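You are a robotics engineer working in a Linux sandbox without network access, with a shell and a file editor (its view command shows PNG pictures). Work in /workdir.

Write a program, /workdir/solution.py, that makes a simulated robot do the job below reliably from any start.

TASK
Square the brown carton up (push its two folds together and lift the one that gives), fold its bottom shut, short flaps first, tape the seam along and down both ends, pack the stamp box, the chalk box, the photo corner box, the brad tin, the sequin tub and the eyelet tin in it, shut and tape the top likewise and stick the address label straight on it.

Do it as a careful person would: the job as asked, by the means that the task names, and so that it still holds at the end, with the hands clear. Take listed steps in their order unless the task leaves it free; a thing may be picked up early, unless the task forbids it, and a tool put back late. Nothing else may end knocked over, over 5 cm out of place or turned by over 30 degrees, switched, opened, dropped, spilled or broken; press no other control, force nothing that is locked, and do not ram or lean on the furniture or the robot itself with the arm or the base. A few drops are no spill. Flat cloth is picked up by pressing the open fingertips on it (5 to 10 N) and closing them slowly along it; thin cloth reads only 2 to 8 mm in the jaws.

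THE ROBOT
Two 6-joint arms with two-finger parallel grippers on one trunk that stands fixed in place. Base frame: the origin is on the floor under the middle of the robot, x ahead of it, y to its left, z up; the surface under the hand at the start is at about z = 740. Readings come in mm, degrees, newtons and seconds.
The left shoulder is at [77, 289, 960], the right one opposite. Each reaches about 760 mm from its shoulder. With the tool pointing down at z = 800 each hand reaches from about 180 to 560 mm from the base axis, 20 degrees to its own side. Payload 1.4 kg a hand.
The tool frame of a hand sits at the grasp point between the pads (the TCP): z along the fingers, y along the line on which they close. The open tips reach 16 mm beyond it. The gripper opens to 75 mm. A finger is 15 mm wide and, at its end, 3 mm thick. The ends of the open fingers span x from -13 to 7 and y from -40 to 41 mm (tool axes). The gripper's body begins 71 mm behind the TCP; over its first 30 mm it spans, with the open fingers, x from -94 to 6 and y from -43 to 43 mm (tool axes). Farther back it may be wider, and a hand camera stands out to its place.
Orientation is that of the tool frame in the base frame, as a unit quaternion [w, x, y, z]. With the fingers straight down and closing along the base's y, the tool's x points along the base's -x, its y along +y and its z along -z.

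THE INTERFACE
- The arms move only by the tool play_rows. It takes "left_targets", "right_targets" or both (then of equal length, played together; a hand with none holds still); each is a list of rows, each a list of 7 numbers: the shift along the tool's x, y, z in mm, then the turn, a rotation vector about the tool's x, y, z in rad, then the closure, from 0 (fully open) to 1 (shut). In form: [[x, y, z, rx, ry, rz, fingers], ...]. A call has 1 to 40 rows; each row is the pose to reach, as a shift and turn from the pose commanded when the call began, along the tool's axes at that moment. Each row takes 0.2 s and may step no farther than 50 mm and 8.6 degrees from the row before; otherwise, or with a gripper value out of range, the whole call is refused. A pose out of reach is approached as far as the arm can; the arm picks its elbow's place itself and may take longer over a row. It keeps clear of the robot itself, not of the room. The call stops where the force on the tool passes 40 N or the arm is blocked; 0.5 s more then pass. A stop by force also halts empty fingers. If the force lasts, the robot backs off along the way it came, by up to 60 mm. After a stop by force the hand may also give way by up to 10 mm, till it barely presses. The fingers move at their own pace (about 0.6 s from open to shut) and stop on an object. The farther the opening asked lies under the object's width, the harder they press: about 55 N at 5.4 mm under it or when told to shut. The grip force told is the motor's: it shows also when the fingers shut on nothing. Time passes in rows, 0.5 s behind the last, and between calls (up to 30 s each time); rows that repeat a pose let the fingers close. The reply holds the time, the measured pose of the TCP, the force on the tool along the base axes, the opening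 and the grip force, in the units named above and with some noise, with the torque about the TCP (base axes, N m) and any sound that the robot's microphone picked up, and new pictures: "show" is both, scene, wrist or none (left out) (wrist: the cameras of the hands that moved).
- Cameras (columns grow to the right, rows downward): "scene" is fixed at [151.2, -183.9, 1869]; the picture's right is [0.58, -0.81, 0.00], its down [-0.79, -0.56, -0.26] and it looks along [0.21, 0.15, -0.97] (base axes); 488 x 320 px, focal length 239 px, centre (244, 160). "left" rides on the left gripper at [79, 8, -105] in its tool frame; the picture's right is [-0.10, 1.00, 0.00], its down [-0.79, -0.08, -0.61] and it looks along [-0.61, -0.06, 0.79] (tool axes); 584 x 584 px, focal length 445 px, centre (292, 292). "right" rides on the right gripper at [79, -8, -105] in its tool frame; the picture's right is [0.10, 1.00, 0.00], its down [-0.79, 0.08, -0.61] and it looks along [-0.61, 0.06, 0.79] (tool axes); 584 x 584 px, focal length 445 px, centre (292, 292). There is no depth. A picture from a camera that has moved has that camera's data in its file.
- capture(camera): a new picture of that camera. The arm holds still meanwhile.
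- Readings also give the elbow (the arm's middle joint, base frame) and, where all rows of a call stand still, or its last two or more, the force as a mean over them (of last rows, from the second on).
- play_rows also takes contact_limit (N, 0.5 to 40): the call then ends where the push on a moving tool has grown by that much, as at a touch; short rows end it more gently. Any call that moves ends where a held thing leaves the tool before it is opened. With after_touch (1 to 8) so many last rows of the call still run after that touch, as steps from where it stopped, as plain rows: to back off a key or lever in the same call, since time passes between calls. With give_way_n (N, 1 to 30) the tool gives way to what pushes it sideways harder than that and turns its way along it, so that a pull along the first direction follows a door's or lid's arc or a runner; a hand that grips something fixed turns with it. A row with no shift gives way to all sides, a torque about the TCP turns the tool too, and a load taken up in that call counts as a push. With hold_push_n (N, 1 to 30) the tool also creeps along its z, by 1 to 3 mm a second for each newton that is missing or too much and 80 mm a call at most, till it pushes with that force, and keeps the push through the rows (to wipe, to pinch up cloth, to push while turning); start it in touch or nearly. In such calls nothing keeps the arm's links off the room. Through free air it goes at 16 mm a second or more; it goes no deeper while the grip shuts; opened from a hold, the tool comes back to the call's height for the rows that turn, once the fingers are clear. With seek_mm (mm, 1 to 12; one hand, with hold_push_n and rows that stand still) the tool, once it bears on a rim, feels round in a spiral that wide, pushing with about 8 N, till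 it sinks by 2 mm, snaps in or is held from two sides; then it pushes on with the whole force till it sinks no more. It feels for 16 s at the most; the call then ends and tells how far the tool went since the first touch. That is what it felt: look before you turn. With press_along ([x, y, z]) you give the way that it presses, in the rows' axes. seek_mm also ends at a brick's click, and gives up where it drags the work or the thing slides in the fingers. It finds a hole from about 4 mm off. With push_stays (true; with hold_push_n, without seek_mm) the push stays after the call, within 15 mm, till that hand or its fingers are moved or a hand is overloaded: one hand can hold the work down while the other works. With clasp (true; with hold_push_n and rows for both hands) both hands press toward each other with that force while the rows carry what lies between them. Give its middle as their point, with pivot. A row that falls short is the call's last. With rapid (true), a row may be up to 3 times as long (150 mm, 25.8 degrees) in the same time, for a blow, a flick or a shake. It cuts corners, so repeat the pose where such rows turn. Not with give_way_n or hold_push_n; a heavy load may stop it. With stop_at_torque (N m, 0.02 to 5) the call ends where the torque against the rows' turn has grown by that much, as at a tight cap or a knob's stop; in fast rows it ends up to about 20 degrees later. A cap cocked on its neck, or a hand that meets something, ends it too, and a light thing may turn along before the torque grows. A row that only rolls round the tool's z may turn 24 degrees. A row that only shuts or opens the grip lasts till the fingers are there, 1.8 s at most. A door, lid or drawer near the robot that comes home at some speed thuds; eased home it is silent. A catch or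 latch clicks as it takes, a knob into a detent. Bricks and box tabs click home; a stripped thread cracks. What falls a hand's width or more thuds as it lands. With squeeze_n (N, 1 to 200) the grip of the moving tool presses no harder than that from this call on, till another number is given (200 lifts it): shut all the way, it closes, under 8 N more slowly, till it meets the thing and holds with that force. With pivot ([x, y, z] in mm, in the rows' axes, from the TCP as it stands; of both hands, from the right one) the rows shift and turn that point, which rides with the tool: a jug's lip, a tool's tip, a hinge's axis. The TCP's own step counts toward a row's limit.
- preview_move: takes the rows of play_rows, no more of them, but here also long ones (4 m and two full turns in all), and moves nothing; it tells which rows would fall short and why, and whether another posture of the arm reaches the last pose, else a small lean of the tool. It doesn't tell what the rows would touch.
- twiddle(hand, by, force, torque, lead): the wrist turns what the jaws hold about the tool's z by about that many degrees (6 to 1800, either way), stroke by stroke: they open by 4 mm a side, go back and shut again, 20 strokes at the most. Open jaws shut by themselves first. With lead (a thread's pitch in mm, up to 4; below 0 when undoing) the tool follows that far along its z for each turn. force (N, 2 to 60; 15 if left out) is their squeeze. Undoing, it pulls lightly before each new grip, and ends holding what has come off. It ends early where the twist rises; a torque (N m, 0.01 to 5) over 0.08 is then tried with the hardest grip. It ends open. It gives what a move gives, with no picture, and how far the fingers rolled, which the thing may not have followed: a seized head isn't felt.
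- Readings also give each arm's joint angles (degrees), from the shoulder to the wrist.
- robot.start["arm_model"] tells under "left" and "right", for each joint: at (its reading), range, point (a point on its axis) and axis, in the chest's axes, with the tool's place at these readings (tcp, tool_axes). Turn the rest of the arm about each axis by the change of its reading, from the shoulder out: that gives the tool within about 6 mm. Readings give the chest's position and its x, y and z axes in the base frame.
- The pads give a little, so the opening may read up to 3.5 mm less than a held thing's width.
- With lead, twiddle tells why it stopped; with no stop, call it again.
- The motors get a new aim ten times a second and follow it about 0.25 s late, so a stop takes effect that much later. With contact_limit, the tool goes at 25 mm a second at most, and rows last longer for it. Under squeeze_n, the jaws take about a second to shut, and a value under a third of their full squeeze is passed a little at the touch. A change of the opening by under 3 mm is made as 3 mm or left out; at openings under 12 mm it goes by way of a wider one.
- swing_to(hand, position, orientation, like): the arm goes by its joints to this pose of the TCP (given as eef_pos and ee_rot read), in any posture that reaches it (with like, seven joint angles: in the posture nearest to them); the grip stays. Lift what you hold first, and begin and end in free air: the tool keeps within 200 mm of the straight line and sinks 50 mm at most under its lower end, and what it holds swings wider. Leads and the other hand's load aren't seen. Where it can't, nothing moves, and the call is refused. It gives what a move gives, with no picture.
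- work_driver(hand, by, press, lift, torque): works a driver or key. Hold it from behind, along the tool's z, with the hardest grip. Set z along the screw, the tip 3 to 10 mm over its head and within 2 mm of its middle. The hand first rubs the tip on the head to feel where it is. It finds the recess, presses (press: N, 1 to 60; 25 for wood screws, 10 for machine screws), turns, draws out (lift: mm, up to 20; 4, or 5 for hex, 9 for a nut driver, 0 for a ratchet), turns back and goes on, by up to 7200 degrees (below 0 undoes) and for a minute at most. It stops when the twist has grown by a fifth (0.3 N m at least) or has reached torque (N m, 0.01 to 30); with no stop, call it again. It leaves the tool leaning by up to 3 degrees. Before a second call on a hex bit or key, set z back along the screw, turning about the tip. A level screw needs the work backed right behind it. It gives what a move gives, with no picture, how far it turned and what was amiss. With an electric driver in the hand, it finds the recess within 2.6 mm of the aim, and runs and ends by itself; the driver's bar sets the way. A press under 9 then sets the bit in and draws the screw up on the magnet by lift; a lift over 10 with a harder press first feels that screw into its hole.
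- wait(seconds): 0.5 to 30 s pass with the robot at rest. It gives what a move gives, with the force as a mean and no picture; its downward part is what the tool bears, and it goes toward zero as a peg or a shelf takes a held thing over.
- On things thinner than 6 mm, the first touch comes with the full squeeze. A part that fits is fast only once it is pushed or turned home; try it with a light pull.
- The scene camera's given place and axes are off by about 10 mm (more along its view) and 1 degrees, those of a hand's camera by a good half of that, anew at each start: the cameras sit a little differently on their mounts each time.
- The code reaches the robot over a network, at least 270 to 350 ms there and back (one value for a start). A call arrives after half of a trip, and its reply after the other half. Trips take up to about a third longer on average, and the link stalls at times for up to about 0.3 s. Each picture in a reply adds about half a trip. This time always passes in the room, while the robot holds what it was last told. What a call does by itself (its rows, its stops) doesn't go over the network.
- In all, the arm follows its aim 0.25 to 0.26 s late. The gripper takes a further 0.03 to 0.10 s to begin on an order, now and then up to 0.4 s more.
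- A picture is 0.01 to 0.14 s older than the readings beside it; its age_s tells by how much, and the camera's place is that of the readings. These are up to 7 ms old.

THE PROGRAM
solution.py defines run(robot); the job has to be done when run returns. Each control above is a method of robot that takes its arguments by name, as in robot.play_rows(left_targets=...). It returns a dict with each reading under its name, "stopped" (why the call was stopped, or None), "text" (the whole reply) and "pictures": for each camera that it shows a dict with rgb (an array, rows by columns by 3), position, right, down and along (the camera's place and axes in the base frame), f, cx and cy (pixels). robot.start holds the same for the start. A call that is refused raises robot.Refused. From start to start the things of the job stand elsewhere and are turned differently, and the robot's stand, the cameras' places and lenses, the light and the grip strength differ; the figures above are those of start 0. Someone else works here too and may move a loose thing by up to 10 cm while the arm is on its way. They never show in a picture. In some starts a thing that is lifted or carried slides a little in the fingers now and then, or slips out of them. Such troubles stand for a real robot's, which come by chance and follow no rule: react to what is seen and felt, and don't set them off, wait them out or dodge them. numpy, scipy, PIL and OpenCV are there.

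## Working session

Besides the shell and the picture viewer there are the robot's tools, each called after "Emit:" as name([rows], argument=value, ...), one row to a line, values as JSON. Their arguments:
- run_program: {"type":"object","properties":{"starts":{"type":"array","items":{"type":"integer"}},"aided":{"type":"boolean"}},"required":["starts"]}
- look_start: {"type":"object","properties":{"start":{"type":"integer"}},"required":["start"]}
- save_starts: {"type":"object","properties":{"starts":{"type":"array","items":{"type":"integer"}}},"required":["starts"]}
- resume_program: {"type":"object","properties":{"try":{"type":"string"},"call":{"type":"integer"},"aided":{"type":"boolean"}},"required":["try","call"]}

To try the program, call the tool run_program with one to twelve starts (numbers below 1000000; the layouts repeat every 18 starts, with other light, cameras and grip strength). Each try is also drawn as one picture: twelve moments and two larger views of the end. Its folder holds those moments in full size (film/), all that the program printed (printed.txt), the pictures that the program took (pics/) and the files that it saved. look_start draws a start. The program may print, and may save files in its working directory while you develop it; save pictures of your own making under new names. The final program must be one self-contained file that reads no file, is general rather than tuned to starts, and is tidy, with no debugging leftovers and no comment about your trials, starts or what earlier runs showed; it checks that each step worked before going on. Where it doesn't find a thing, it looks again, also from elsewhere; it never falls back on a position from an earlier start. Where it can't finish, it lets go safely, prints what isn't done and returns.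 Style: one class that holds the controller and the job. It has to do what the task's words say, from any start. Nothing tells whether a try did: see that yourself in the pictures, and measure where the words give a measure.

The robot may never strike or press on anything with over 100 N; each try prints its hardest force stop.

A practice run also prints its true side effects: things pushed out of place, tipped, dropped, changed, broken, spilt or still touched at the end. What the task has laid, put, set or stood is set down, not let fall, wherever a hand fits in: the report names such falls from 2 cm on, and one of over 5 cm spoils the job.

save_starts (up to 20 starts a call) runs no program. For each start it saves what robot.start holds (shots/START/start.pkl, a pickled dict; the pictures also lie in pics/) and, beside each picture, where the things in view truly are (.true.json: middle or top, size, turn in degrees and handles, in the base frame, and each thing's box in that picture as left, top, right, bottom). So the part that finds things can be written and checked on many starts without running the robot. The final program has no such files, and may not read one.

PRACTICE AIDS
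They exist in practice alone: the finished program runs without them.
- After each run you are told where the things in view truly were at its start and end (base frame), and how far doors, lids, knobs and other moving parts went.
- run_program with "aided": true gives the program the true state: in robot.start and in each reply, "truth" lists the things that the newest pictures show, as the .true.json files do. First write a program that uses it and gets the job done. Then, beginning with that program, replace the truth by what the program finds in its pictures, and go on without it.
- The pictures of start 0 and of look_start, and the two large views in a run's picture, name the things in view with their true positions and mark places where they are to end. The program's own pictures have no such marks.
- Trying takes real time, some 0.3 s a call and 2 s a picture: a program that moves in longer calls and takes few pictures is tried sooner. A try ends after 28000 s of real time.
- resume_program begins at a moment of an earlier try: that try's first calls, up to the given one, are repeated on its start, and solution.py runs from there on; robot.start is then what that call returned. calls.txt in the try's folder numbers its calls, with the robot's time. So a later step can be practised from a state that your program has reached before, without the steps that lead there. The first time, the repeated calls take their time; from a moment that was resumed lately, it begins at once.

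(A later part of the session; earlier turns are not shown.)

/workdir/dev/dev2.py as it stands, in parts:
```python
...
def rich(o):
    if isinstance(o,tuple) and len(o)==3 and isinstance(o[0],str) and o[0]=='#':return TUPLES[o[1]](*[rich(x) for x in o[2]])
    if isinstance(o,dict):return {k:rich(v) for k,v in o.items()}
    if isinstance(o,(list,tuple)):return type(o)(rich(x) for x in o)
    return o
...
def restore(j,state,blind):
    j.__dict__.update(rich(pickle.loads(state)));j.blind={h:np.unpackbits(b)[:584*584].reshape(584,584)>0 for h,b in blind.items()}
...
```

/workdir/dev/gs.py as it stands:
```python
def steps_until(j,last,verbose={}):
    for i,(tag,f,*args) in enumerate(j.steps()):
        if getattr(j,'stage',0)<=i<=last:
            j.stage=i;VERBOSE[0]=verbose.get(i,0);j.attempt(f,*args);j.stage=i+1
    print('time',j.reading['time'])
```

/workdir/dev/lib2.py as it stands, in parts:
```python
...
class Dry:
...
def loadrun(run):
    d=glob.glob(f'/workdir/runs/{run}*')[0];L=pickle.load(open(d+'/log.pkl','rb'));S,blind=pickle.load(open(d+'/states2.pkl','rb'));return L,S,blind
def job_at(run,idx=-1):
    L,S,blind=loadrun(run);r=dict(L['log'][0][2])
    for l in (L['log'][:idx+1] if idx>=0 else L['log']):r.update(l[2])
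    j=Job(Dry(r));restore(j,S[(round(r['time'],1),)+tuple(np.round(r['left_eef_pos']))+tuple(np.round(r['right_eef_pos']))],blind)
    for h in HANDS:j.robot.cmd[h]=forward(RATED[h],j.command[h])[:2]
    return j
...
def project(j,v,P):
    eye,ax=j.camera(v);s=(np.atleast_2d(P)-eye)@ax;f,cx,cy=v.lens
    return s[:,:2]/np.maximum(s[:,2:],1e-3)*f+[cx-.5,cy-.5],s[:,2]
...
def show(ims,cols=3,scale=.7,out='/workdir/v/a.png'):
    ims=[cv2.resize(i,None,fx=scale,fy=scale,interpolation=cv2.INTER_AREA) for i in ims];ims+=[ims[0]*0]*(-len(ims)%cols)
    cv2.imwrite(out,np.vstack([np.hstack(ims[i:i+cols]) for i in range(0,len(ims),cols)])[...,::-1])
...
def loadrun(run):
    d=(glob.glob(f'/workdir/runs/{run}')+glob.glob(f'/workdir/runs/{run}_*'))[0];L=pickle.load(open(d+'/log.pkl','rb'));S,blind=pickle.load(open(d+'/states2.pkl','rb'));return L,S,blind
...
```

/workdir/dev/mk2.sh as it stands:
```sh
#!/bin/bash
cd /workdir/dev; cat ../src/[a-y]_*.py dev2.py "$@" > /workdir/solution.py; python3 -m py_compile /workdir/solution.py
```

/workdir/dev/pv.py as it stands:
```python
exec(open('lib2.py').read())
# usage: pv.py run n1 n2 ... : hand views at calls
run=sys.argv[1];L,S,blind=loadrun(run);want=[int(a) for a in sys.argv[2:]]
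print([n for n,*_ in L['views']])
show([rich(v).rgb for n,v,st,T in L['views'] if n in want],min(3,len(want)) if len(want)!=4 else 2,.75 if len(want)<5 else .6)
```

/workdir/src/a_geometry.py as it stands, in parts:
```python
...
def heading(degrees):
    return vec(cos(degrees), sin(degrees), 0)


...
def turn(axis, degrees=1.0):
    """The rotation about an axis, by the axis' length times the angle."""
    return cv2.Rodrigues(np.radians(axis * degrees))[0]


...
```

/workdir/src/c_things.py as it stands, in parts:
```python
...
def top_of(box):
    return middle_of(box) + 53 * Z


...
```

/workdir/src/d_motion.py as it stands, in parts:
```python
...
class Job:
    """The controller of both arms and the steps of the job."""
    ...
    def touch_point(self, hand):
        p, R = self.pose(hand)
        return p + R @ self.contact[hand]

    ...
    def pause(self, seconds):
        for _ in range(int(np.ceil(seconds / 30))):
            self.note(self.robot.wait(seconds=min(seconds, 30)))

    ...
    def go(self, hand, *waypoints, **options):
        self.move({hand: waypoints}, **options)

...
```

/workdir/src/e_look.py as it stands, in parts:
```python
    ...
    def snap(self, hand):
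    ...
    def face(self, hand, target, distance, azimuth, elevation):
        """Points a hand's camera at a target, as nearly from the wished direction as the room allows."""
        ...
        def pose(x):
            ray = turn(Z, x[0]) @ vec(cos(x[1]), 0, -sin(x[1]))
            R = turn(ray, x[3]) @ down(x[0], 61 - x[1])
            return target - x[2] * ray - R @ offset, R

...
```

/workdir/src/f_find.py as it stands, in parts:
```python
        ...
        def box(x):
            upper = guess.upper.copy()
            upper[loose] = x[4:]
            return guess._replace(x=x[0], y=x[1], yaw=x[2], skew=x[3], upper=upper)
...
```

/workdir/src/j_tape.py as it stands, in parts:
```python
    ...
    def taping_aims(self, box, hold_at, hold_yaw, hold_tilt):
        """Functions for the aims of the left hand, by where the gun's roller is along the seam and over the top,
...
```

View /workdir/v/a.png

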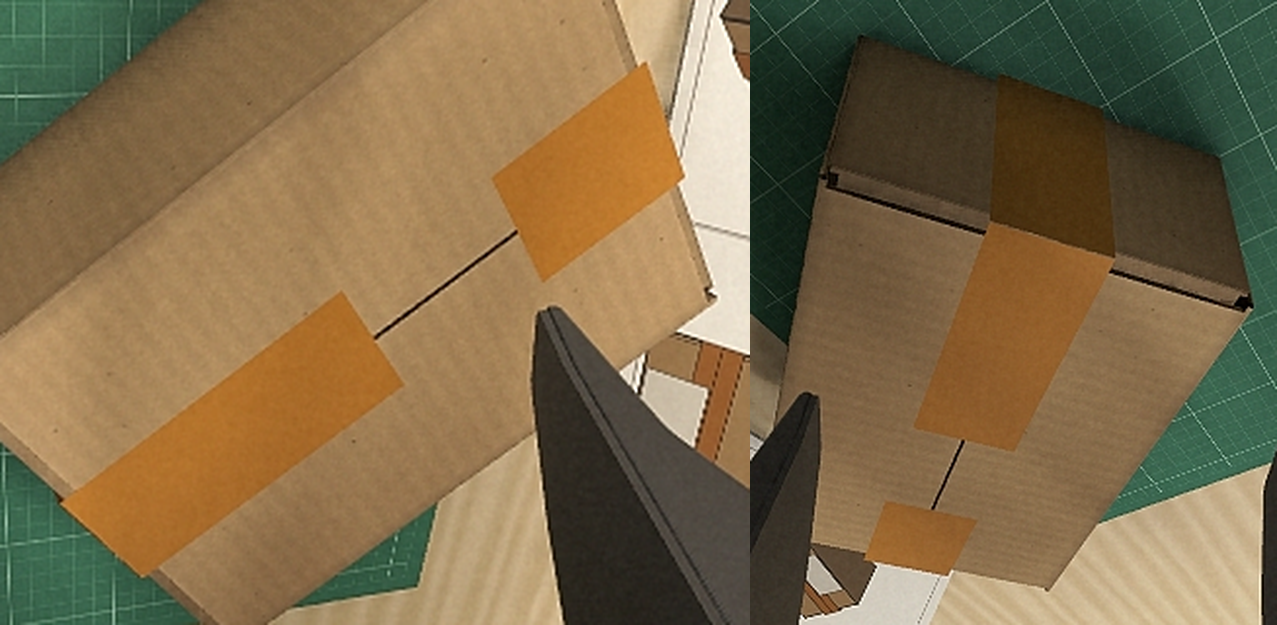

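```bash
cd /workdir/dev; cat > g6.py <<'E'
def experiment(j):
    roll,_,_=j.taping_aims(j.box,45,45,50)
    roller = lambda: (j.touch_point("left") - top_of(j.box)) @ turn(Z, j.box.yaw)
    j.face('right',top_of(j.box)+40*heading(j.box.yaw),300,j.box.yaw+75,25)
    j.snap('right')
    for w in (roll(-65, 12, -90, 1, 8), roll(-20, 12, -105, 1, 8), roll(10, 12, -113, 1, 8),roll(40, 12, -122, 1, 8), roll(62, 12, -125, 1, 8),roll(85, 12, -128, 0, 8)):
        j.go('left',w,speed=40,rest=2);print(j.robot.n,roller(),j.reading['left_wrist_force'],j.reading['left_moment']);j.snap('right')
    for k in range(2):
        j.pause(3);print(j.robot.n,roller(),j.reading['left_wrist_force']);j.snap('right')
E
./mk2.sh gs.py g6.py
```

```text
(no output)
```

Emit:
resume_program(try="109_start0", call=615, aided=true)

```text
start 0: the program ran to its end; ended at 2020 s after 18 calls; force stops 0; side effects: swap gun is still touched; picture: runs/110_start0/film.png
truly, at the start (base frame, mm): stamp box middle [253.0, -226.0, 755.0], turned -111.0 degrees; brown carton inside top [291.0, 99.0, 825.0], turned -78.0 degrees; chalk box middle [398.0, -221.0, 751.0], turned -35.0 degrees; photo corner box middle [530.0, -193.0, 758.0], turned -120.0 degrees; brad tin middle [317.0, -395.0, 752.0], turned 94.0 degrees; sequin tub middle [615.0, -235.0, 759.0], turned 104.0 degrees; eyelet tin middle [593.0, 504.0, 755.0], turned -25.0 degrees; address label middle [485.0, -379.0, 815.0], turned -60.0 degrees; brown carton back bottom flap middle [280.0, -67.0, 753.0], turned to 0.0 degrees (shut 90.0, open 0.0); brown carton back wall middle [369.0, -47.0, 753.0], turned to 178.0 degrees (shut 90.0, open 0.0); brown carton left wall middle [329.0, 138.0, 750.0],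 turned to 2.0 degrees (shut 90.0, open 0.0); brown carton left bottom flap middle [243.0, 119.0, 750.0], turned to 0.0 degrees (shut 90.0, open 0.0); brown carton front bottom flap middle [246.0, 89.0, 743.0], turned to 0.0 degrees (shut 90.0, open 0.0); brown carton left top flap middle [414.0, 157.0, 750.0], turned to 0.0 degrees (shut 90.0, open 0.0); brown carton front top flap middle [424.0, 128.0, 743.0], turned to 0.0 degrees (shut 90.0, open 0.0); brown carton back top flap middle [458.0, -28.0, 753.0], turned to 0.0 degrees (shut 90.0, open 0.0)
truly, at the end (base frame, mm): brown carton middle [381.0, 113.0, 794.0], turned 38.0 degrees; photo corner box middle [409.0, 65.0, 764.0], turned 41.0 degrees; brad tin middle [403.0, -26.0, 761.0], turned 80.0 degrees; eyelet tin middle [356.0, 29.0, 764.0], turned -143.0 degrees; address label middle [485.0, -379.0, 815.0], turned -60.0 degrees; red tape gun middle [530.0, 110.0, 1001.0], turned -140.0 degrees; brown carton back top flap middle [457.0, 16.0, 844.0], turned to 90.3 degrees (shut 90.0, open 0.0); brown carton back wall middle [482.0, -16.0, 794.0], turned to 90.0 degrees (shut 90.0, open 0.0); brown carton left top flap middle [375.0, 4.0, 841.0], turned to 90.0 degrees (shut 90.0, open 0.0); brown carton right top flap middle [488.0, 92.0, 841.0], turned to 90.0 degrees (shut 90.0, open 0.0); brown carton front top flap middle [406.0, 81.0, 844.0], turned to 90.3 degrees (shut 90.0, open 0.0); brown carton left wall middle [343.0, -21.0, 794.0], turned to 90.0 degrees (shut 90.0, open 0.0); brown carton back bottom flap middle [457.0, 16.0, 743.0], turned to 90.0 degrees (shut 90.0, open 0.0); brown carton left bottom flap middle [375.0, 4.0, 747.0], turned to 89.7 degrees (shut 90.0, open 0.0);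 brown carton right wall middle [520.0, 117.0, 794.0], turned to 90.0 degrees (shut 90.0, open 0.0); carton leaflet middle [704.0, 46.0, 873.0], turned -82.0 degrees
truly, parts that move: brown carton back bottom flap turns from 90 (shut) to 0 (open) degrees: 0 at the start, 0 to 90 on the way, 90 at the end; brown carton back wall turns from 90 (shut) to 0 (open) degrees: 178 at the start, 87.9 to 178 on the way, 90 at the end; brown carton left wall turns from 90 (shut) to 0 (open) degrees: 2 at the start, 2 to 92.1 on the way, 90 at the end; brown carton left bottom flap turns from 90 (shut) to 0 (open) degrees: 0 at the start, 0 to 89.7 on the way, 89.7 at the end; brown carton front bottom flap turns from 90 (shut) to 0 (open) degrees: 0 at the start, 0 to 90 on the way, 90 at the end; brown carton left top flap turns from 90 (shut) to 0 (open) degrees: 0 at the start, 0 to 90 on the way, 90 at the end; brown carton front top flap turns from 90 (shut) to 0 (open) degrees: 0 at the start, -0.1 to 90.3 on the way, 90.3 at the end; brown carton back top flap turns from 90 (shut) to 0 (open) degrees: 0 at the start, -1.4 to 90.3 on the way, 90.3 at the end
state 0.0 /workdir/runs/109_start0/states2.pkl
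  TEXT 3 heard: rip
3 [-54.    0.6   6.3] [-3.3, -0.1, 0.4] [0.34, -0.28, 0.12]
  TEXT 5 heard: rip
5 [-5.3 -4.4  5.8] [-7.5, 1.2, 1.4] [0.27, 0.08, 0.1]
  TEXT 7 heard: rip
7 [27.4 -7.3  6.3] [-8.1, 0.8, 2.7] [0.02, 0.23, 0.15]
9 [ 58.5 -10.8   6.1] [-9.3, -0.7, 4.2] [-0.15, 0.44, 0.18]
11 [ 80.1 -11.7   6.3] [-9.3, -2.2, 3.1] [-0.27, 0.28, 0.21]
13 [88.5 -9.5  6.4] [-8.3, -1.8, 5.0] [-0.41, 0.4, 0.21]
15 [88.3 -9.2  6.5] [-6.7, -1.5, 4.3]
17 [88.7 -9.1  6.4] [-6.9, -1.8, 4.5]
```

```bash
cd /workdir/dev; python3 pv.py 110 2 6 8 10 14 18
```

```text
[2, 4, 6, 8, 10, 12, 14, 16, 18]
```

View /workdir/v/a.png

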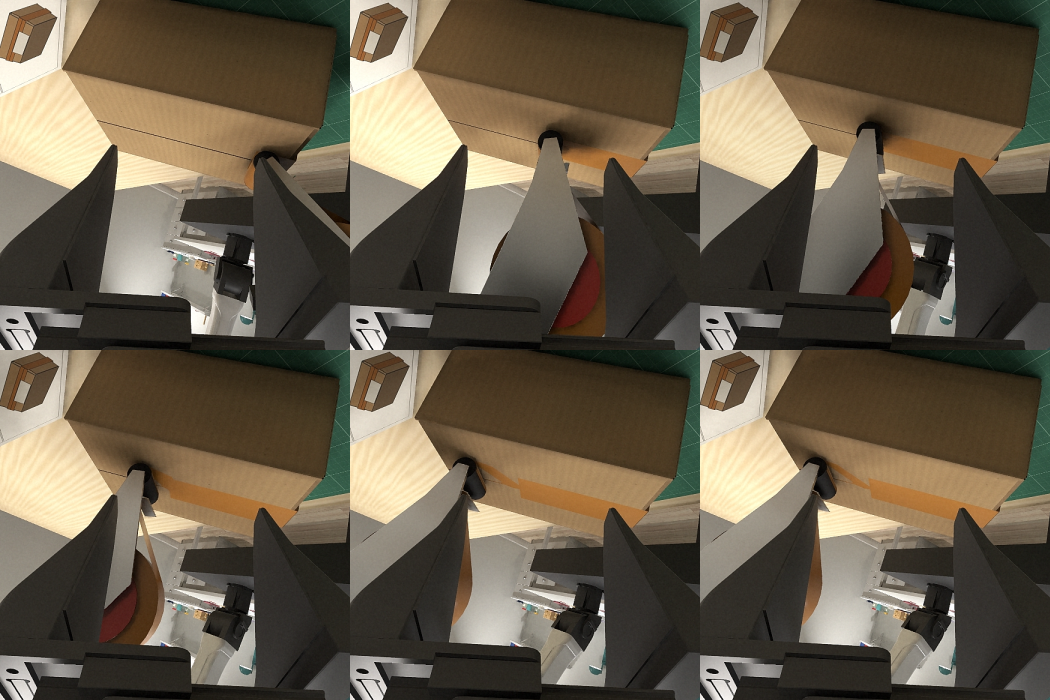

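```bash
cd /workdir/dev; cat > u3.py <<'E'
exec(open('lib2.py').read())
L,S,blind=loadrun('110');V={n:rich(v) for n,v,st,T in L['views']}
ims=[]
for n,(u,v) in ((6,(330,230)),(8,(290,220)),(10,(250,210)),(14,(215,205))):
    ims.append(cv2.resize(V[n].rgb[v-50:v+90,u-70:u+150][::-1,::-1],None,fx=2.8,fy=2.8,interpolation=cv2.INTER_CUBIC))
show(ims,2,1)
for n in (3,5,7,9,11,13):
    print(n,L['log'][n][2]['left_ee_rot'],[ (t['centre'],t['yaw'],t['tilt'],t.get('handles')) for t in L['log'][n+1][2].get('truth',[]) if 'gun' in t['name']])
E
python3 u3.py
```

```text
3 [0.61, 0.312, 0.661, -0.307] [([337.0, -35.0, 998.0], 28.0, 90, [[347.0, -26.0, 1092.0]])]
5 [0.569, 0.222, 0.688, -0.391] [([406.0, 16.0, 1007.0], -136.0, 91, [[433.0, 40.0, 1095.0]])]
7 [0.546, 0.174, 0.699, -0.429] [([447.0, 46.0, 1008.0], -137.0, 92, [[483.0, 78.0, 1091.0]])]
9 [0.516, 0.122, 0.703, -0.474] [([488.0, 78.0, 1007.0], -137.0, 92, [[533.0, 117.0, 1081.0]])]
11 [0.502, 0.099, 0.709, -0.487] [([512.0, 96.0, 1005.0], -138.0, 92, [[560.0, 137.0, 1076.0]])]
13 [0.471, 0.07, 0.715, -0.512] [([529.0, 109.0, 1001.0], -140.0, 91, [[584.0, 153.0, 1066.0]])]
```

View /workdir/v/a.png

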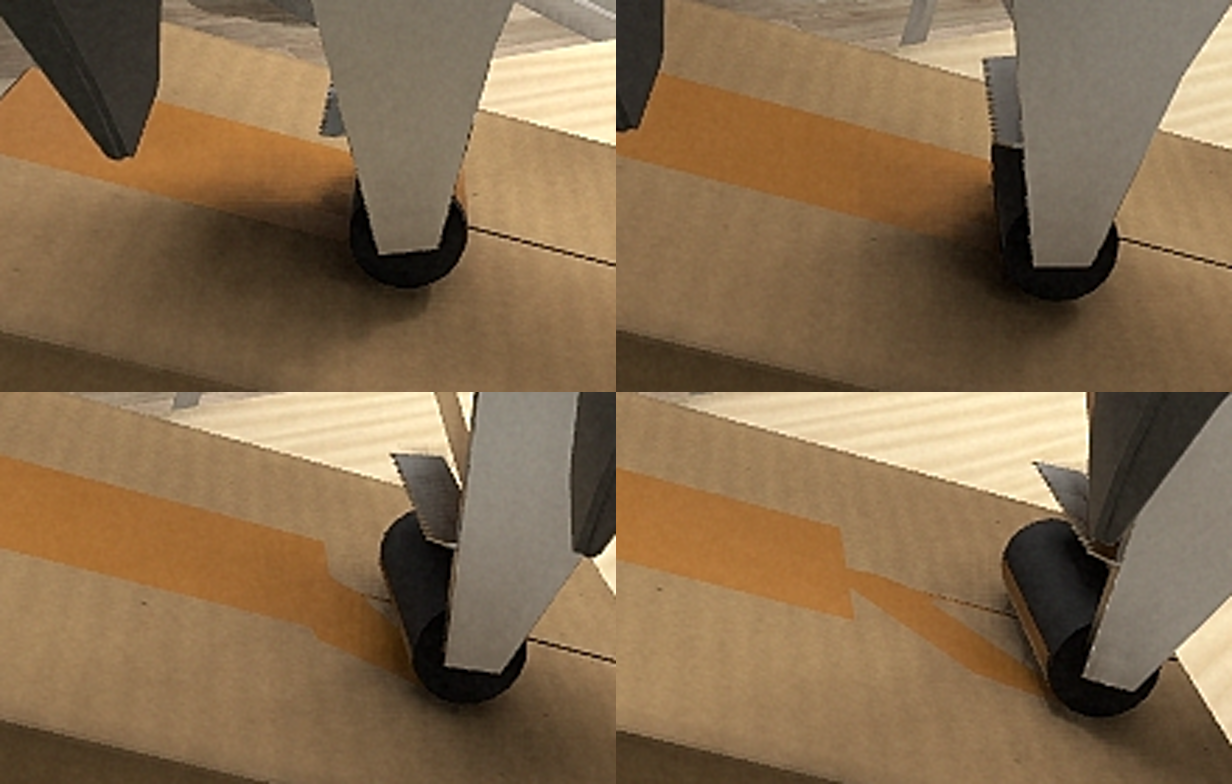

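```bash
cd /workdir/dev; cat lg.py; cat > u4.py <<'E'
exec(open('lib2.py').read())
def rep(run,ns):
    L,S,blind=loadrun(run);keys=list(S)
    for n in ns:
        r=L['log'][n][2];t=round(r['time'],1);k=[k for k in S if abs(k[0]-t)<.06][0]
        j=Job(Dry(L['log'][0][2]));restore(j,S[k],blind);j.reading=dict(L['log'][0][2]);j.reading.update(r)
        B=turn(Z,j.box.yaw);p,R=j.pose('left');G=B.T@R@j.held['left'].axes
        ro=(j.touch_point('left')-top_of(j.box))@B
        print(n,ro.round(1),'axis along/up deg',np.degrees(G[[0,2],2]).round(1),'pitch',round(np.degrees(np.arctan2(G[2,0],G[0,0]))),[l[7:] for l in r['text'].split('\n') if 'heard' in l])
rep('107',[11,12,13,14,15,16,20,22,24,26,27,28,29,30,32])
rep('109',[110,111,112,113,114,115,119,121,124,125,126,127,128,129,131])
rep('110',[3,5,7,9,11,13])
E
python3 u4.py
```

```text
exec(open('lib2.py').read())
run=sys.argv[1];L,S,blind=loadrun(run)
for n in range(int(sys.argv[2]),int(sys.argv[3])+1):
    l=L['log'][n];j=job_at(run,n);r=j.reading
    hs=[h for h in HANDS if h+'_targets' in l[1]]
    print(n,l[0][:4],*[f"{h[0]}{len(l[1][h+'_targets'])} {j.touch_point(h).round()} e{j.miss(h).round()} F{np.round(r[h+'_wrist_force'])} w{j.width(h):.0f}".replace('.','').replace('  ',' ') for h in hs],l[2]['stopped'] or '')
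11 [-139.8   -3.8  -46.1] axis along/up deg [ 0.2 -0.3] pitch -78 []
12 [-121.    -3.8  -47.1] axis along/up deg [ 0.5 -0. ] pitch -78 ['rip']
13 [-122.3    0.7  -18.3] axis along/up deg [0.2 0.6] pitch -78 ['rip']
14 [-123.3    0.9   -4.5] axis along/up deg [0.3 0.9] pitch -78 ['rip']
15 [-102.2    3.3   11.6] axis along/up deg [-2.1  0.3] pitch -75 []
16 [-64.5   2.5   9.8] axis along/up deg [-0.5  0.5] pitch -89 ['rip']
20 [75.9 -0.9  9.3] axis along/up deg [0.7 0.5] pitch -129 []
22 [89.8  0.   9.5] axis along/up deg [0.8 0.3] pitch -129 ['rip']
24 [108.1  -0.4   9.4] axis along/up deg [0.7 0.4] pitch -130 []
26 [122.9  -0.4   8.7] axis along/up deg [0.4 0.5] pitch -130 []
27 [124.5   2.7 -26.5] axis along/up deg [1.5 0.1] pitch -145 ['rip']
28 [124.9   2.5 -56. ] axis along/up deg [ 1.5 -0.2] pitch -145 ['rip']
29 [126.6   1.3 -55.7] axis along/up deg [ 1.2 -0.4] pitch -145 []
30 [125.6   0.1 -49. ] axis along/up deg [ 1.2 -0.7] pitch -141 []
32 [126.    0.3 -48.2] axis along/up deg [ 0.7 -0.5] pitch -131 ['snap']
110 [-133.1   -2.3  -45.1] axis along/up deg [0.1 0.1] pitch -81 []
111 [-121.    -0.5  -45.6] axis along/up deg [-1.3  0.4] pitch -77 ['rip']
112 [-106.6   -1.4  -11.7] axis along/up deg [-0.8  0.6] pitch -78 ['rip']
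113 [-99.   -0.3   3.2] axis along/up deg [-1.2  0.7] pitch -77 []
114 [-97.8   2.8   6.2] axis along/up deg [-1.2  1.2] pitch -77 []
115 [-70.1   2.8   6.5] axis along/up deg [-0.2  1.7] pitch -79 ['rip']
119 [89.6 -9.3  6.1] axis along/up deg [ 0.3 -0. ] pitch -127 []
121 [99.7 -7.8  6.3] axis along/up deg [ 0.5 -0. ] pitch -128 ['rip']
124 [124.2  -7.3   6.5] axis along/up deg [0.7 0.1] pitch -128 []
125 [142.9   2.4 -25. ] axis along/up deg [0.2 2.6] pitch -127 []
126 [125.5  -0.3 -43.6] axis along/up deg [0.9 1.4] pitch -145 ['snap, rip']
127 [125.5  -1.1 -66.4] axis along/up deg [0.9 1.1] pitch -145 ['snap, rip']
128 [127.2  -2.6 -65.5] axis along/up deg [0.8 0.6] pitch -145 []
129 [125.8  -2.7 -60. ] axis along/up deg [1.  0.2] pitch -141 []
131 [126.2  -2.8 -59.4] axis along/up deg [0.9 0.3] pitch -131 ['snap']
3 [-54.    0.6   6.3] axis along/up deg [-0.9  1.1] pitch -88 ['rip']
5 [-5.3 -4.4  5.8] axis along/up deg [-0.5  0.4] pitch -103 ['rip']
7 [27.4 -7.3  6.3] axis along/up deg [-0.7  0. ] pitch -110 ['rip']
9 [ 58.5 -10.8   6.1] axis along/up deg [-0.4 -0.8] pitch -118 []
11 [ 80.1 -11.7   6.3] axis along/up deg [-0.8 -0.7] pitch -121 []
13 [88.5 -9.5  6.4] axis along/up deg [ 0.1 -0. ] pitch -127 []
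```

```bash
cd /workdir/dev; cat > g6.py <<'E'
def experiment(j):
    roll,_,_=j.taping_aims(j.box,45,45,50)
    roller = lambda: (j.touch_point("left") - top_of(j.box)) @ turn(Z, j.box.yaw)
    side=heading(j.box.yaw+90)
    j.face('right',top_of(j.box)+40*heading(j.box.yaw),260,j.box.yaw+75,35)
    off=0
    for k,(a,s) in enumerate(zip(range(-65,116,15),(2,4,6,8,10,12,14,10,6,2,0,0,0))):
        w=roll(a,12,np.interp(a,(-80,-65,-20,40,85),(-80,-90,-105,-122,-128)),1,8)
        j.go('left',w._replace(p=w.p+(s+off)*side),speed=40,rest=2);off+=.8*(s-roller()[1]);print(j.robot.n,a,s,roller(),round(off))
        if k>2:j.snap('right')
    j.pause(5);j.snap('right')
E
./mk2.sh gs.py g6.py
```

```text
(no output)
```

Emit:
resume_program(try="109_start0", call=615, aided=true)

```text
start 0: the program ran to its end; ended at 2021 s after 21 calls; force stops 1, the hardest at 40 N; side effects: swap gun is still touched; picture: runs/111_start0/film.png
truly, at the start (base frame, mm): stamp box middle [253.0, -226.0, 755.0], turned -111.0 degrees; brown carton inside top [291.0, 99.0, 825.0], turned -78.0 degrees; chalk box middle [398.0, -221.0, 751.0], turned -35.0 degrees; photo corner box middle [530.0, -193.0, 758.0], turned -120.0 degrees; brad tin middle [317.0, -395.0, 752.0], turned 94.0 degrees; sequin tub middle [615.0, -235.0, 759.0], turned 104.0 degrees; eyelet tin middle [593.0, 504.0, 755.0], turned -25.0 degrees; address label middle [485.0, -379.0, 815.0], turned -60.0 degrees; brown carton back bottom flap middle [280.0, -67.0, 753.0], turned to 0.0 degrees (shut 90.0, open 0.0); brown carton back wall middle [369.0, -47.0, 753.0], turned to 178.0 degrees (shut 90.0, open 0.0); brown carton left wall middle [329.0, 138.0, 750.0], turned to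 2.0 degrees (shut 90.0, open 0.0); brown carton left bottom flap middle [243.0, 119.0, 750.0], turned to 0.0 degrees (shut 90.0, open 0.0); brown carton front bottom flap middle [246.0, 89.0, 743.0], turned to 0.0 degrees (shut 90.0, open 0.0); brown carton left top flap middle [414.0, 157.0, 750.0], turned to 0.0 degrees (shut 90.0, open 0.0); brown carton front top flap middle [424.0, 128.0, 743.0], turned to 0.0 degrees (shut 90.0, open 0.0); brown carton back top flap middle [458.0, -28.0, 753.0], turned to 0.0 degrees (shut 90.0, open 0.0)
truly, at the end (base frame, mm): address label middle [485.0, -379.0, 815.0], turned -60.0 degrees; red tape gun middle [430.0, 3.0, 996.0], turned -167.0 degrees; brown carton back top flap middle [457.0, 16.0, 844.0], turned to 90.1 degrees (shut 90.0, open 0.0); brown carton back wall middle [482.0, -16.0, 794.0], turned to 90.0 degrees (shut 90.0, open 0.0); carton leaflet middle [704.0, 46.0, 873.0], turned -82.0 degrees; brown carton right top flap middle [487.0, 92.0, 841.0], turned to 89.9 degrees (shut 90.0, open 0.0); brown carton right wall middle [520.0, 117.0, 794.0], turned to 90.0 degrees (shut 90.0, open 0.0); brown carton front top flap middle [406.0, 81.0, 844.0], turned to 90.2 degrees (shut 90.0, open 0.0); brown carton left top flap middle [375.0, 4.0, 841.0], turned to 89.9 degrees (shut 90.0, open 0.0); brown carton back bottom flap middle [457.0, 16.0, 743.0], turned to 90.0 degrees (shut 90.0, open 0.0); brown carton left wall middle [343.0, -21.0, 794.0], turned to 90.0 degrees (shut 90.0, open 0.0); label feeder middle [507.0, -366.0, 777.0], turned -60.0 degrees
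truly, parts that move: brown carton back bottom flap turns from 90 (shut) to 0 (open) degrees: 0 at the start, 0 to 90 on the way, 90 at the end; brown carton back wall turns from 90 (shut) to 0 (open) degrees: 178 at the start, 90 to 178 on the way, 90 at the end; brown carton left wall turns from 90 (shut) to 0 (open) degrees: 2 at the start, 2 to 90 on the way, 90 at the end; brown carton left bottom flap turns from 90 (shut) to 0 (open) degrees: 0 at the start, 0 to 0 on the way, 0 at the end; brown carton front bottom flap turns from 90 (shut) to 0 (open) degrees: 0 at the start, 0 to 0 on the way, 0 at the end; brown carton left top flap turns from 90 (shut) to 0 (open) degrees: 0 at the start, 0 to 90 on the way, 89.9 at the end; brown carton front top flap turns from 90 (shut) to 0 (open) degrees: 0 at the start, 0 to 90.3 on the way, 90.2 at the end; brown carton back top flap turns from 90 (shut) to 0 (open) degrees: 0 at the start, 0 to 90.3 on the way, 90.1 at the end
state 0.0 /workdir/runs/110_start0/states2.pkl
  TEXT 2 heard: rip
2 -65 2 [-54.8   2.5   6.1] 0
3 -50 4 [-51.4   2.    6.7] 1
  TEXT 4 heard: rip
4 -35 6 [-58.6   3.8   6.2] 3
5 -20 8 [-64.2   9.2   6.4] 2
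7 -5 10 [-67.   15.    7.1] -2
9 10 12 [-67.9  19.6   7.4] -8
11 25 14 [-68.   24.6   8. ] -17
13 40 10 [-66.9  25.9   8. ] -29
15 55 6 [-63.1  21.1   8.6] -41
17 70 2 [-56.4  15.2   8.7] -52
19 85 0 [-49.3  11.6   8.9] -61
  TEXT 21 stopped in row 4 (left hand): the force on the tool passed its limit at 40 N (the readings are from after the stop) (hand on the other arm); the commanded pose is now the measured one
Traceback (most recent call last):
  File "solution.py", line 1920, in run
  File "solution.py", line 1969, in experiment
  File "solution.py", line 732, in go
  File "solution.py", line 729, in move
  File "solution.py", line 1950, in play
  File "solution.py", line 692, in play
<run_path>.Trouble: a move was stopped (stopped in row 4 (left hand): the force on the tool passed its limit at 40 N (the readings are from after the stop) (hand on the other arm); the commanded pose is now the measured one)
```

```bash
cd /workdir/dev; sed -i 's/,260,j.box.yaw+75,35)/,300,j.box.yaw+75,25)/' g6.py; ./mk2.sh gs.py g6.py
```

```text
(no output)
```

Emit:
resume_program(try="109_start0", call=615, aided=true)

```text
start 0: the program ran to its end; ended at 2029 s after 26 calls; force stops 0; side effects: swap gun is still touched; picture: runs/112_start0/film.png
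truly, at the start (base frame, mm): stamp box middle [253.0, -226.0, 755.0], turned -111.0 degrees; brown carton inside top [291.0, 99.0, 825.0], turned -78.0 degrees; chalk box middle [398.0, -221.0, 751.0], turned -35.0 degrees; photo corner box middle [530.0, -193.0, 758.0], turned -120.0 degrees; brad tin middle [317.0, -395.0, 752.0], turned 94.0 degrees; sequin tub middle [615.0, -235.0, 759.0], turned 104.0 degrees; eyelet tin middle [593.0, 504.0, 755.0], turned -25.0 degrees; address label middle [485.0, -379.0, 815.0], turned -60.0 degrees; brown carton back bottom flap middle [280.0, -67.0, 753.0], turned to 0.0 degrees (shut 90.0, open 0.0); brown carton back wall middle [369.0, -47.0, 753.0], turned to 178.0 degrees (shut 90.0, open 0.0); brown carton left wall middle [329.0, 138.0, 750.0], turned to 2.0 degrees (shut 90.0, open 0.0); brown carton left bottom flap middle [243.0, 119.0, 750.0], turned to 0.0 degrees (shut 90.0, open 0.0); brown carton front bottom flap middle [246.0, 89.0, 743.0], turned to 0.0 degrees (shut 90.0, open 0.0); brown carton left top flap middle [414.0, 157.0, 750.0], turned to 0.0 degrees (shut 90.0, open 0.0); brown carton front top flap middle [424.0, 128.0, 743.0], turned to 0.0 degrees (shut 90.0, open 0.0); brown carton back top flap middle [458.0, -28.0, 753.0], turned to 0.0 degrees (shut 90.0, open 0.0)
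truly, at the end (base frame, mm): address label middle [485.0, -379.0, 815.0], turned -60.0 degrees; red tape gun middle [558.0, 152.0, 964.0], turned -143.0 degrees; brown carton back top flap middle [457.0, 16.0, 845.0], turned to 90.0 degrees (shut 90.0, open 0.0); brown carton back wall middle [482.0, -17.0, 794.0], turned to 90.0 degrees (shut 90.0, open 0.0); brown carton left top flap middle [375.0, 4.0, 841.0], turned to 90.0 degrees (shut 90.0, open 0.0); brown carton front top flap middle [406.0, 81.0, 844.0], turned to 90.3 degrees (shut 90.0, open 0.0); brown carton left wall middle [343.0, -21.0, 794.0], turned to 90.0 degrees (shut 90.0, open 0.0); brown carton back bottom flap middle [457.0, 16.0, 743.0], turned to 90.0 degrees (shut 90.0, open 0.0); brown carton right wall middle [520.0, 117.0, 794.0], turned to 90.0 degrees (shut 90.0, open 0.0); carton leaflet middle [704.0, 46.0, 873.0], turned -82.0 degrees; label feeder middle [507.0, -366.0, 777.0], turned -60.0 degrees
truly, parts that move: brown carton back bottom flap turns from 90 (shut) to 0 (open) degrees: 0 at the start, 0 to 90 on the way, 90 at the end; brown carton back wall turns from 90 (shut) to 0 (open) degrees: 178 at the start, 90 to 178 on the way, 90 at the end; brown carton left wall turns from 90 (shut) to 0 (open) degrees: 2 at the start, 2 to 90 on the way, 90 at the end; brown carton left bottom flap turns from 90 (shut) to 0 (open) degrees: 0 at the start, 0 to 0 on the way, 0 at the end; brown carton front bottom flap turns from 90 (shut) to 0 (open) degrees: 0 at the start, 0 to 0 on the way, 0 at the end; brown carton left top flap turns from 90 (shut) to 0 (open) degrees: 0 at the start, 0 to 90 on the way, 90 at the end; brown carton front top flap turns from 90 (shut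) to 0 (open) degrees: 0 at the start, 0 to 90.3 on the way, 90.3 at the end; brown carton back top flap turns from 90 (shut) to 0 (open) degrees: 0 at the start, 0 to 90.3 on the way, 90 at the end
state 0.0 /workdir/runs/111_start0/states2.pkl
  TEXT 2 heard: rip
2 -65 2 [-54.7   2.6   6.1] 0
3 -50 4 [-39.6   3.3   6.7] 0
  TEXT 4 heard: rip
4 -35 6 [-25.3   4.5   6.2] 1
  TEXT 5 heard: rip
5 -20 8 [-5.8  5.7  6.2] 3
  TEXT 7 heard: rip
7 -5 10 [11.1  7.6  6.3] 5
  TEXT 9 heard: rip
9 10 12 [27.8  9.1  6.5] 7
  TEXT 11 heard: rip
11 25 14 [44.2 11.7  6.6] 9
  TEXT 13 heard: rip
13 40 10 [56.2  8.7  6.6] 10
  TEXT 15 heard: rip
15 55 6 [73.6  5.   7. ] 11
17 70 2 [86.1  2.2  6.9] 11
  TEXT 19 heard: rip
19 85 0 [101.3  -0.    6.6] 11
  TEXT 21 heard: rip
21 100 0 [115.1   0.6   6.3] 10
  TEXT 23 heard: snap
23 115 0 [143.1  11.7 -31.9] 1
```

```bash
cd /workdir/dev; cat > u3.py <<'E'
exec(open('lib2.py').read())
L,S,blind=loadrun('112');V={n:rich(v) for n,v,st,T in L['views']}
ims=[]
for n in (12,16,22,26):
    ims.append(cv2.resize(V[n].rgb[130:330,100:520][::-1,::-1],None,fx=1.4,fy=1.4,interpolation=cv2.INTER_CUBIC))
show(ims,2,1)
E
python3 u3.py; sed -i '$d' u4.py; sed -i '$d' u4.py;sed -i '$d' u4.py; cp u4.py u5.py; echo "rep('112',[2,3,4,5,7,9,11,13,15,17,19,21,23])" >> u5.py; python3 u5.py
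```

```text
2 [-54.7   2.6   6.1] axis along/up deg [-0.5  1.2] pitch -88 ['rip']
3 [-39.6   3.3   6.7] axis along/up deg [-0.5  1.1] pitch -93 []
4 [-25.3   4.5   6.2] axis along/up deg [-0.6  0.8] pitch -98 ['rip']
5 [-5.8  5.7  6.2] axis along/up deg [-0.8  0.6] pitch -102 ['rip']
7 [11.1  7.6  6.3] axis along/up deg [-0.7  0.3] pitch -106 ['rip']
9 [27.8  9.1  6.5] axis along/up deg [-0.5 -0.1] pitch -110 ['rip']
11 [44.2 11.7  6.6] axis along/up deg [-0.5 -0.5] pitch -114 ['rip']
13 [56.2  8.7  6.6] axis along/up deg [-0.6 -0.6] pitch -119 ['rip']
15 [73.6  5.   7. ] axis along/up deg [-0.6 -0.9] pitch -120 ['rip']
17 [86.1  2.2  6.9] axis along/up deg [-0.5 -0.6] pitch -123 []
19 [101.3  -0.    6.6] axis along/up deg [-0.5 -0.7] pitch -125 ['rip']
21 [115.1   0.6   6.3] axis along/up deg [-0.6 -0.4] pitch -125 ['rip']
23 [143.1  11.7 -31.9] axis along/up deg [-1.2  2.7] pitch -124 ['snap']
```

View /workdir/v/a.png

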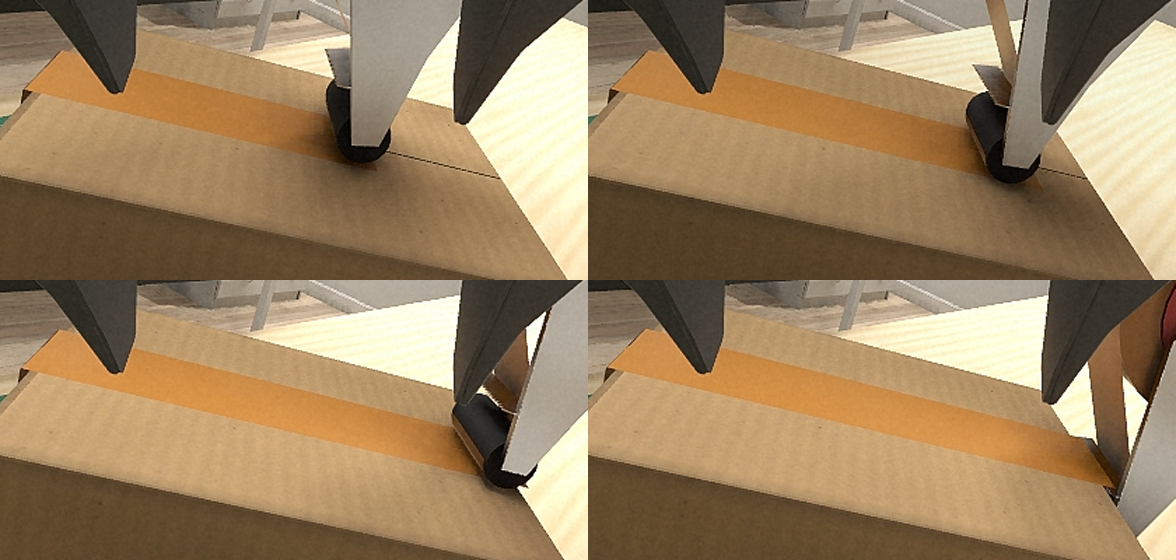

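```bash
cd /workdir/dev; cat > u3.py <<'E'
exec(open('lib2.py').read())
ims=[]
for run,ns in (('107',(42,43)),('109',(142,143))):
    L,S,blind=loadrun(run);V={n:(rich(v),st) for n,v,st,T in L['views']};print(list(V))
    j=job_at(run,ns[1]+1)
    for n in ns:
        v=V[n][0];B=turn(Z,j.box.yaw)
        a,c=np.meshgrid(np.linspace(-190,190,760),np.linspace(60,-60,240))
        P=np.stack([np.clip(a,-114,114),c,-np.maximum(np.abs(a)-114,0)],-1).reshape(-1,3)@B.T+top_of(j.box)
        m=project(j,v,P)[0].reshape(240,760,2).astype(np.float32)
        ims.append(cv2.remap(v.rgb,m[...,0],m[...,1],cv2.INTER_CUBIC))
show(ims,2,.8)
E
python3 u3.py
```

```text
[3, 42, 43, 51, 52, 57, 58, 69, 70, 81, 82, 92, 93]
[10, 11, 27, 28, 38, 39, 50, 51, 59, 60, 70, 71, 82, 83, 97, 98, 101, 142, 143, 146, 148, 182]
```

View /workdir/v/a.png

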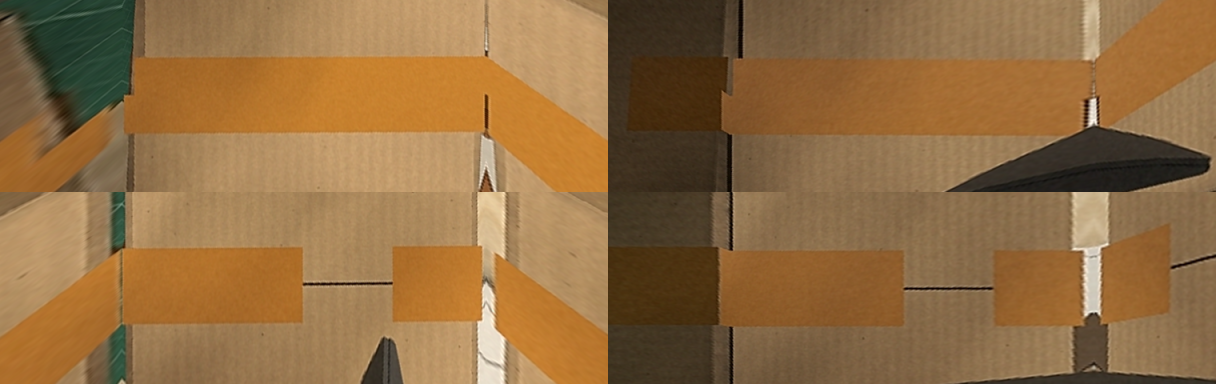

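```bash
cd /workdir; cat dev/sub.py; sed -n 1,40p src/b_sight.py; sed -n 1,20p src/a_geometry.py; sed -n 72,103p src/a_geometry.py; sed -n 190,256p src/a_geometry.py; cat /tmp/o1.txt | tail -4 | cut -c1-300
```

```text
def sub(f,a,b,n=1):
    f='/workdir/src/'+f;s=open(f).read();assert s.count(a)==n,(f,a,s.count(a));open(f,'w').write(s.replace(a,b))
def between(f,a,b,new):
    f='/workdir/src/'+f;s=open(f).read();i=s.index(a);k=s.index(b,i) if b else len(s);open(f,'w').write(s[:i]+new+s[k:])


# --------------------------------------------------------------------------- sight

# A hand camera's picture, with the arm's joint angles, the lens (f, cx, cy), the other arm as balls and its colours.
View = namedtuple("View", "hand q rgb lens other masks")


def rays_of(view, pixels):
    """Unit rays in the camera's axes through pixels (column, row)."""
    f, cx, cy = view.lens
    rays = np.column_stack([(pixels - [cx - 0.5, cy - 0.5]) / f, np.ones(len(pixels))])
    return rays / np.linalg.norm(rays, axis=1)[:, None]


def outside(rays, eye, parts):
    """The angle (rad) by which each ray from the eye passes outside of the convex parts; below 0 where it hits one."""
    least = np.ones(len(rays))
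    for part in parts:
        seen = part - eye
        seen /= np.linalg.norm(seen, axis=1)[:, None]
        x, y, z = middle = seen.mean(axis=0)
        flat = seen @ [[y, x * z], [-x, y * z], [0, -x * x - y * y]] / np.maximum(seen @ middle, 0.02)[:, None]
        ring = cv2.convexHull(flat.astype(np.float32), returnPoints=False)[:, 0]
        normals = cross(seen[np.roll(ring, -1)], seen[ring])
        normals /= np.linalg.norm(normals, axis=1)[:, None] + 1e-12
        least = np.minimum(least, (normals @ rays.T).max(axis=0))
    return least


def tints(rgb):
    """Red and blue against green, in hundredths of a logarithm, and the brightness of the strongest channel."""
    smooth = cv2.GaussianBlur(rgb.astype(np.float32), (0, 0), 1.2) + 0.5
    red, blue = (100 * np.log(smooth[..., c] / smooth[..., 1]) for c in (0, 2))
    return red, blue, smooth.max(axis=2)


def border(rgb, mask, clear, count, random):
    """Pixels on a mask's border, each moved to where the colour changes fastest."""
    v, u = np.nonzero(mask & ~ndimage.binary_erosion(mask) & ndimage.binary_erosion(clear, iterations=5))
"""Erects, packs, tapes and labels a carton with two soft arms."""
from collections import namedtuple
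from copy import copy
from functools import lru_cache
from itertools import product

import cv2
import numpy as np
from scipy import ndimage
from scipy.spatial.distance import cdist
from scipy.spatial.transform import Rotation

# Lengths are in mm, forces in N and angles in degrees; only the joints' angles are in rad.
HANDS = ("left", "right")
OTHER = {"left": "right", "right": "left"}
SIDE = {"left": 1, "right": -1}
X, Y, Z = np.eye(3)
TABLE = 740.0




def climb(score, start, spread, random, rounds=12, size=30):
    """The best parameters that a shrinking cloud of random tries finds, and their score."""
    best = middle = np.array(start, float)
    top, spread = score(best), np.array(spread, float)
    for _ in range(rounds):
        tries = middle + spread * random.standard_normal((size, len(best)))
        scores = np.array([score(t) for t in tries])
        elite = tries[np.argsort(-scores)[:size // 5]]
        if scores.max() > top:
            best, top = elite[0], scores.max()
        spread = 0.5 * spread + 0.425 * np.sqrt(((elite - middle) ** 2).mean(axis=0))
        middle = (elite.sum(axis=0) + best) / (len(elite) + 1)
    return best, top


def roomiest(options, rooms, enough=30.0):
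    """Of (cost, option) pairs, the option whose least room, up to enough, outweighs its cost most; and that room."""
    best, top, best_room = None, -np.inf, -np.inf
    for cost, option in sorted(options, key=lambda pair: pair[0]):
        least, worth = enough, enough - cost
        for room in rooms(option) if worth > top else ():
            least = min(least, room)
            worth = min(least, 6 * least - 20) - cost
            if worth <= top:
                break
        if worth > top:
            best, top, best_room = option, worth, least
    return best, best_room




# ---------------------------------------------------------------------- free space

# A solid that the arms keep clear of: its middle, its axes and half of its size along them.
Block = namedtuple("Block", "centre axes half")
ROBOT_BLOCKS = [Block(vec(0, 0, 860), np.eye(3), vec(155, 420, 32)), Block(vec(0, 0, 1300), np.eye(3), vec(45, 45, 500))]
CUBE = np.array(list(product((-1.0, 1.0), repeat=3)))
NO_BALLS = np.zeros((0, 4))


def corners(block):
    return block.centre + (CUBE * block.half) @ block.axes.T


def stacked(blocks):
    return Block(*(np.array(field) for field in zip(*blocks)))


ROBOT = stacked(ROBOT_BLOCKS)


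def moved(balls, p, R):
    return np.column_stack([p + balls[:, :3] @ R.T, balls[:, 3]])


@lru_cache(maxsize=None)
def hand_balls(grip):
    """The gripper as balls (x, y, z, radius) in the tool frame."""
    finger = [(1, 0, 11, 5), (-5, 1, -3, 8), (-4, 2, -22, 10), (-24, 2, -22, 10), (-6, 6, -42, 12),
              (-30, 6, -42, 12), (-52, 7, -48, 11)] + [(x, 16, -62, 9) for x in (-87, -66, -45, -24, -2)]
    balls = [(x, side * (37.5 * (1 - grip) + out), z, r) for side in (-1, 1) for x, out, z, r in finger]
    balls += [(x, y, -78, 15) for x in (-8, -44, -80) for y in (-28, 0, 28)] + [(-80, 0, -103, 15)]
    balls += [(-44, 0, z, 30) for z in (-105, -135, -166)] + [(x, 0, -123, 8) for x in (5, 25, 45, 65)]
    return np.array(balls + [(86, 8, -118, 15), (86, -8, -118, 15)], float)


def arm_balls(arm, q, tool_balls):
    """Balls in the base frame that stand for an arm and what its tool carries."""
    p, R, points, axes = forward(arm, q)
    _, shoulder, elbow, bend, wrist, _ = points
    fore = bend - elbow
    knee = elbow + FOREARM[1] * (FOREARM[1] * fore + FOREARM[0] * cross(fore, axes[2])) / (fore @ fore)
    centres = np.vstack([wrist + 40 * axes[4], wrist + 75 * axes[4], (wrist + bend) / 2,
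                         knee + np.outer(np.arange(7) / 6, bend - knee),
                         shoulder + np.outer((0.4, 0.6, 0.8, 1.0), elbow - shoulder)])
    return np.vstack([moved(tool_balls, p, R), np.column_stack([centres, [31] * 2 + [35] * 12])])


def gap_to_blocks(balls, blocks):
    """The least distance between the balls and the stacked blocks; below 0 where they overlap."""
    out = np.abs((balls[:, :3] - blocks.centre[:, None]) @ blocks.axes) - blocks.half[:, None]
    distance = np.sqrt((np.maximum(out, 0) ** 2).sum(axis=2)) + np.minimum(out.max(axis=2), 0)
    return (distance - balls[:, 3]).min()


def gap_between(a, b):
    return (cdist(a[:, :3], b[:, :3]) - a[:, 3:] - b[:, 3]).min()


def gap_to_robot(arm, balls):
    """How clear an arm's balls are of the robot's body, and its hand of its own shoulder and upper arm."""
    upper = np.vstack([balls[-4:] + [0, 0, 0, 15], [*(arm.base + 15 * X), 62]])
    return min(gap_to_blocks(balls, ROBOT) - 10, gap_between(balls[:-14], upper))


def find_way(start, goal, gap, random, margin=22.0):
13 set_a:st set_a:ch set_a:se <10 fold_short_f {cmd: -1}> tape[395  9 23 52 56 48 -80] r21 <11 fold_long_fl {cmd: -9}> <17 pack {chalk: 4}> <18 pack  TROUBLE there is no room for the brad tin> 912s cpu45
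14 set_a:ch shift:ch set_a:ph <10 fold_short_f {cmd: 0}> tape[443 45 31 53 55 58 -70] r14 <11 fold_long_fl {cmd: -8}> <12 tape_seam {cmd: 6}> <16 pack {stamp: 4}> <22 fold_short_f {cmd: 2}> tape[452 10 32 23 54 46 -70] r22 <23 fold_long_fl {cmd: -5}> <24 tape_seam {cmd: -7}> label(25, -37, 0, -1) <2
15 <10 fold_short_f {cmd: 4}> tape[442 62 30 39 55 62 -79] r11 <11 fold_long_fl {cmd: -5}> shift:ch set_a:ch <16 pack {stamp: 3}> <22 fold_short_f {cmd: 7}> tape[452 -5 31 24 55 51 -70] r22 <23 fold_long_fl {cmd: -4}> <24 tape_seam {cmd: 0}> label(25, -37, -10, -1) 1437s cpu72
16 set_a:se <10 fold_short_f {cmd: 5}> tape[389 33 25 48 55 49 -80] r19 <11 fold_long_fl {cmd: -2}> set_a:st set_a:ph <22 fold_short_f {cmd: 6}> tape[442  7 31 40 54 49 -74] r19 <23 fold_long_fl {cmd: -1}> <24 tape_seam {cmd: -3}> label(25, -37, 0, -1) 1497s cpu77
```

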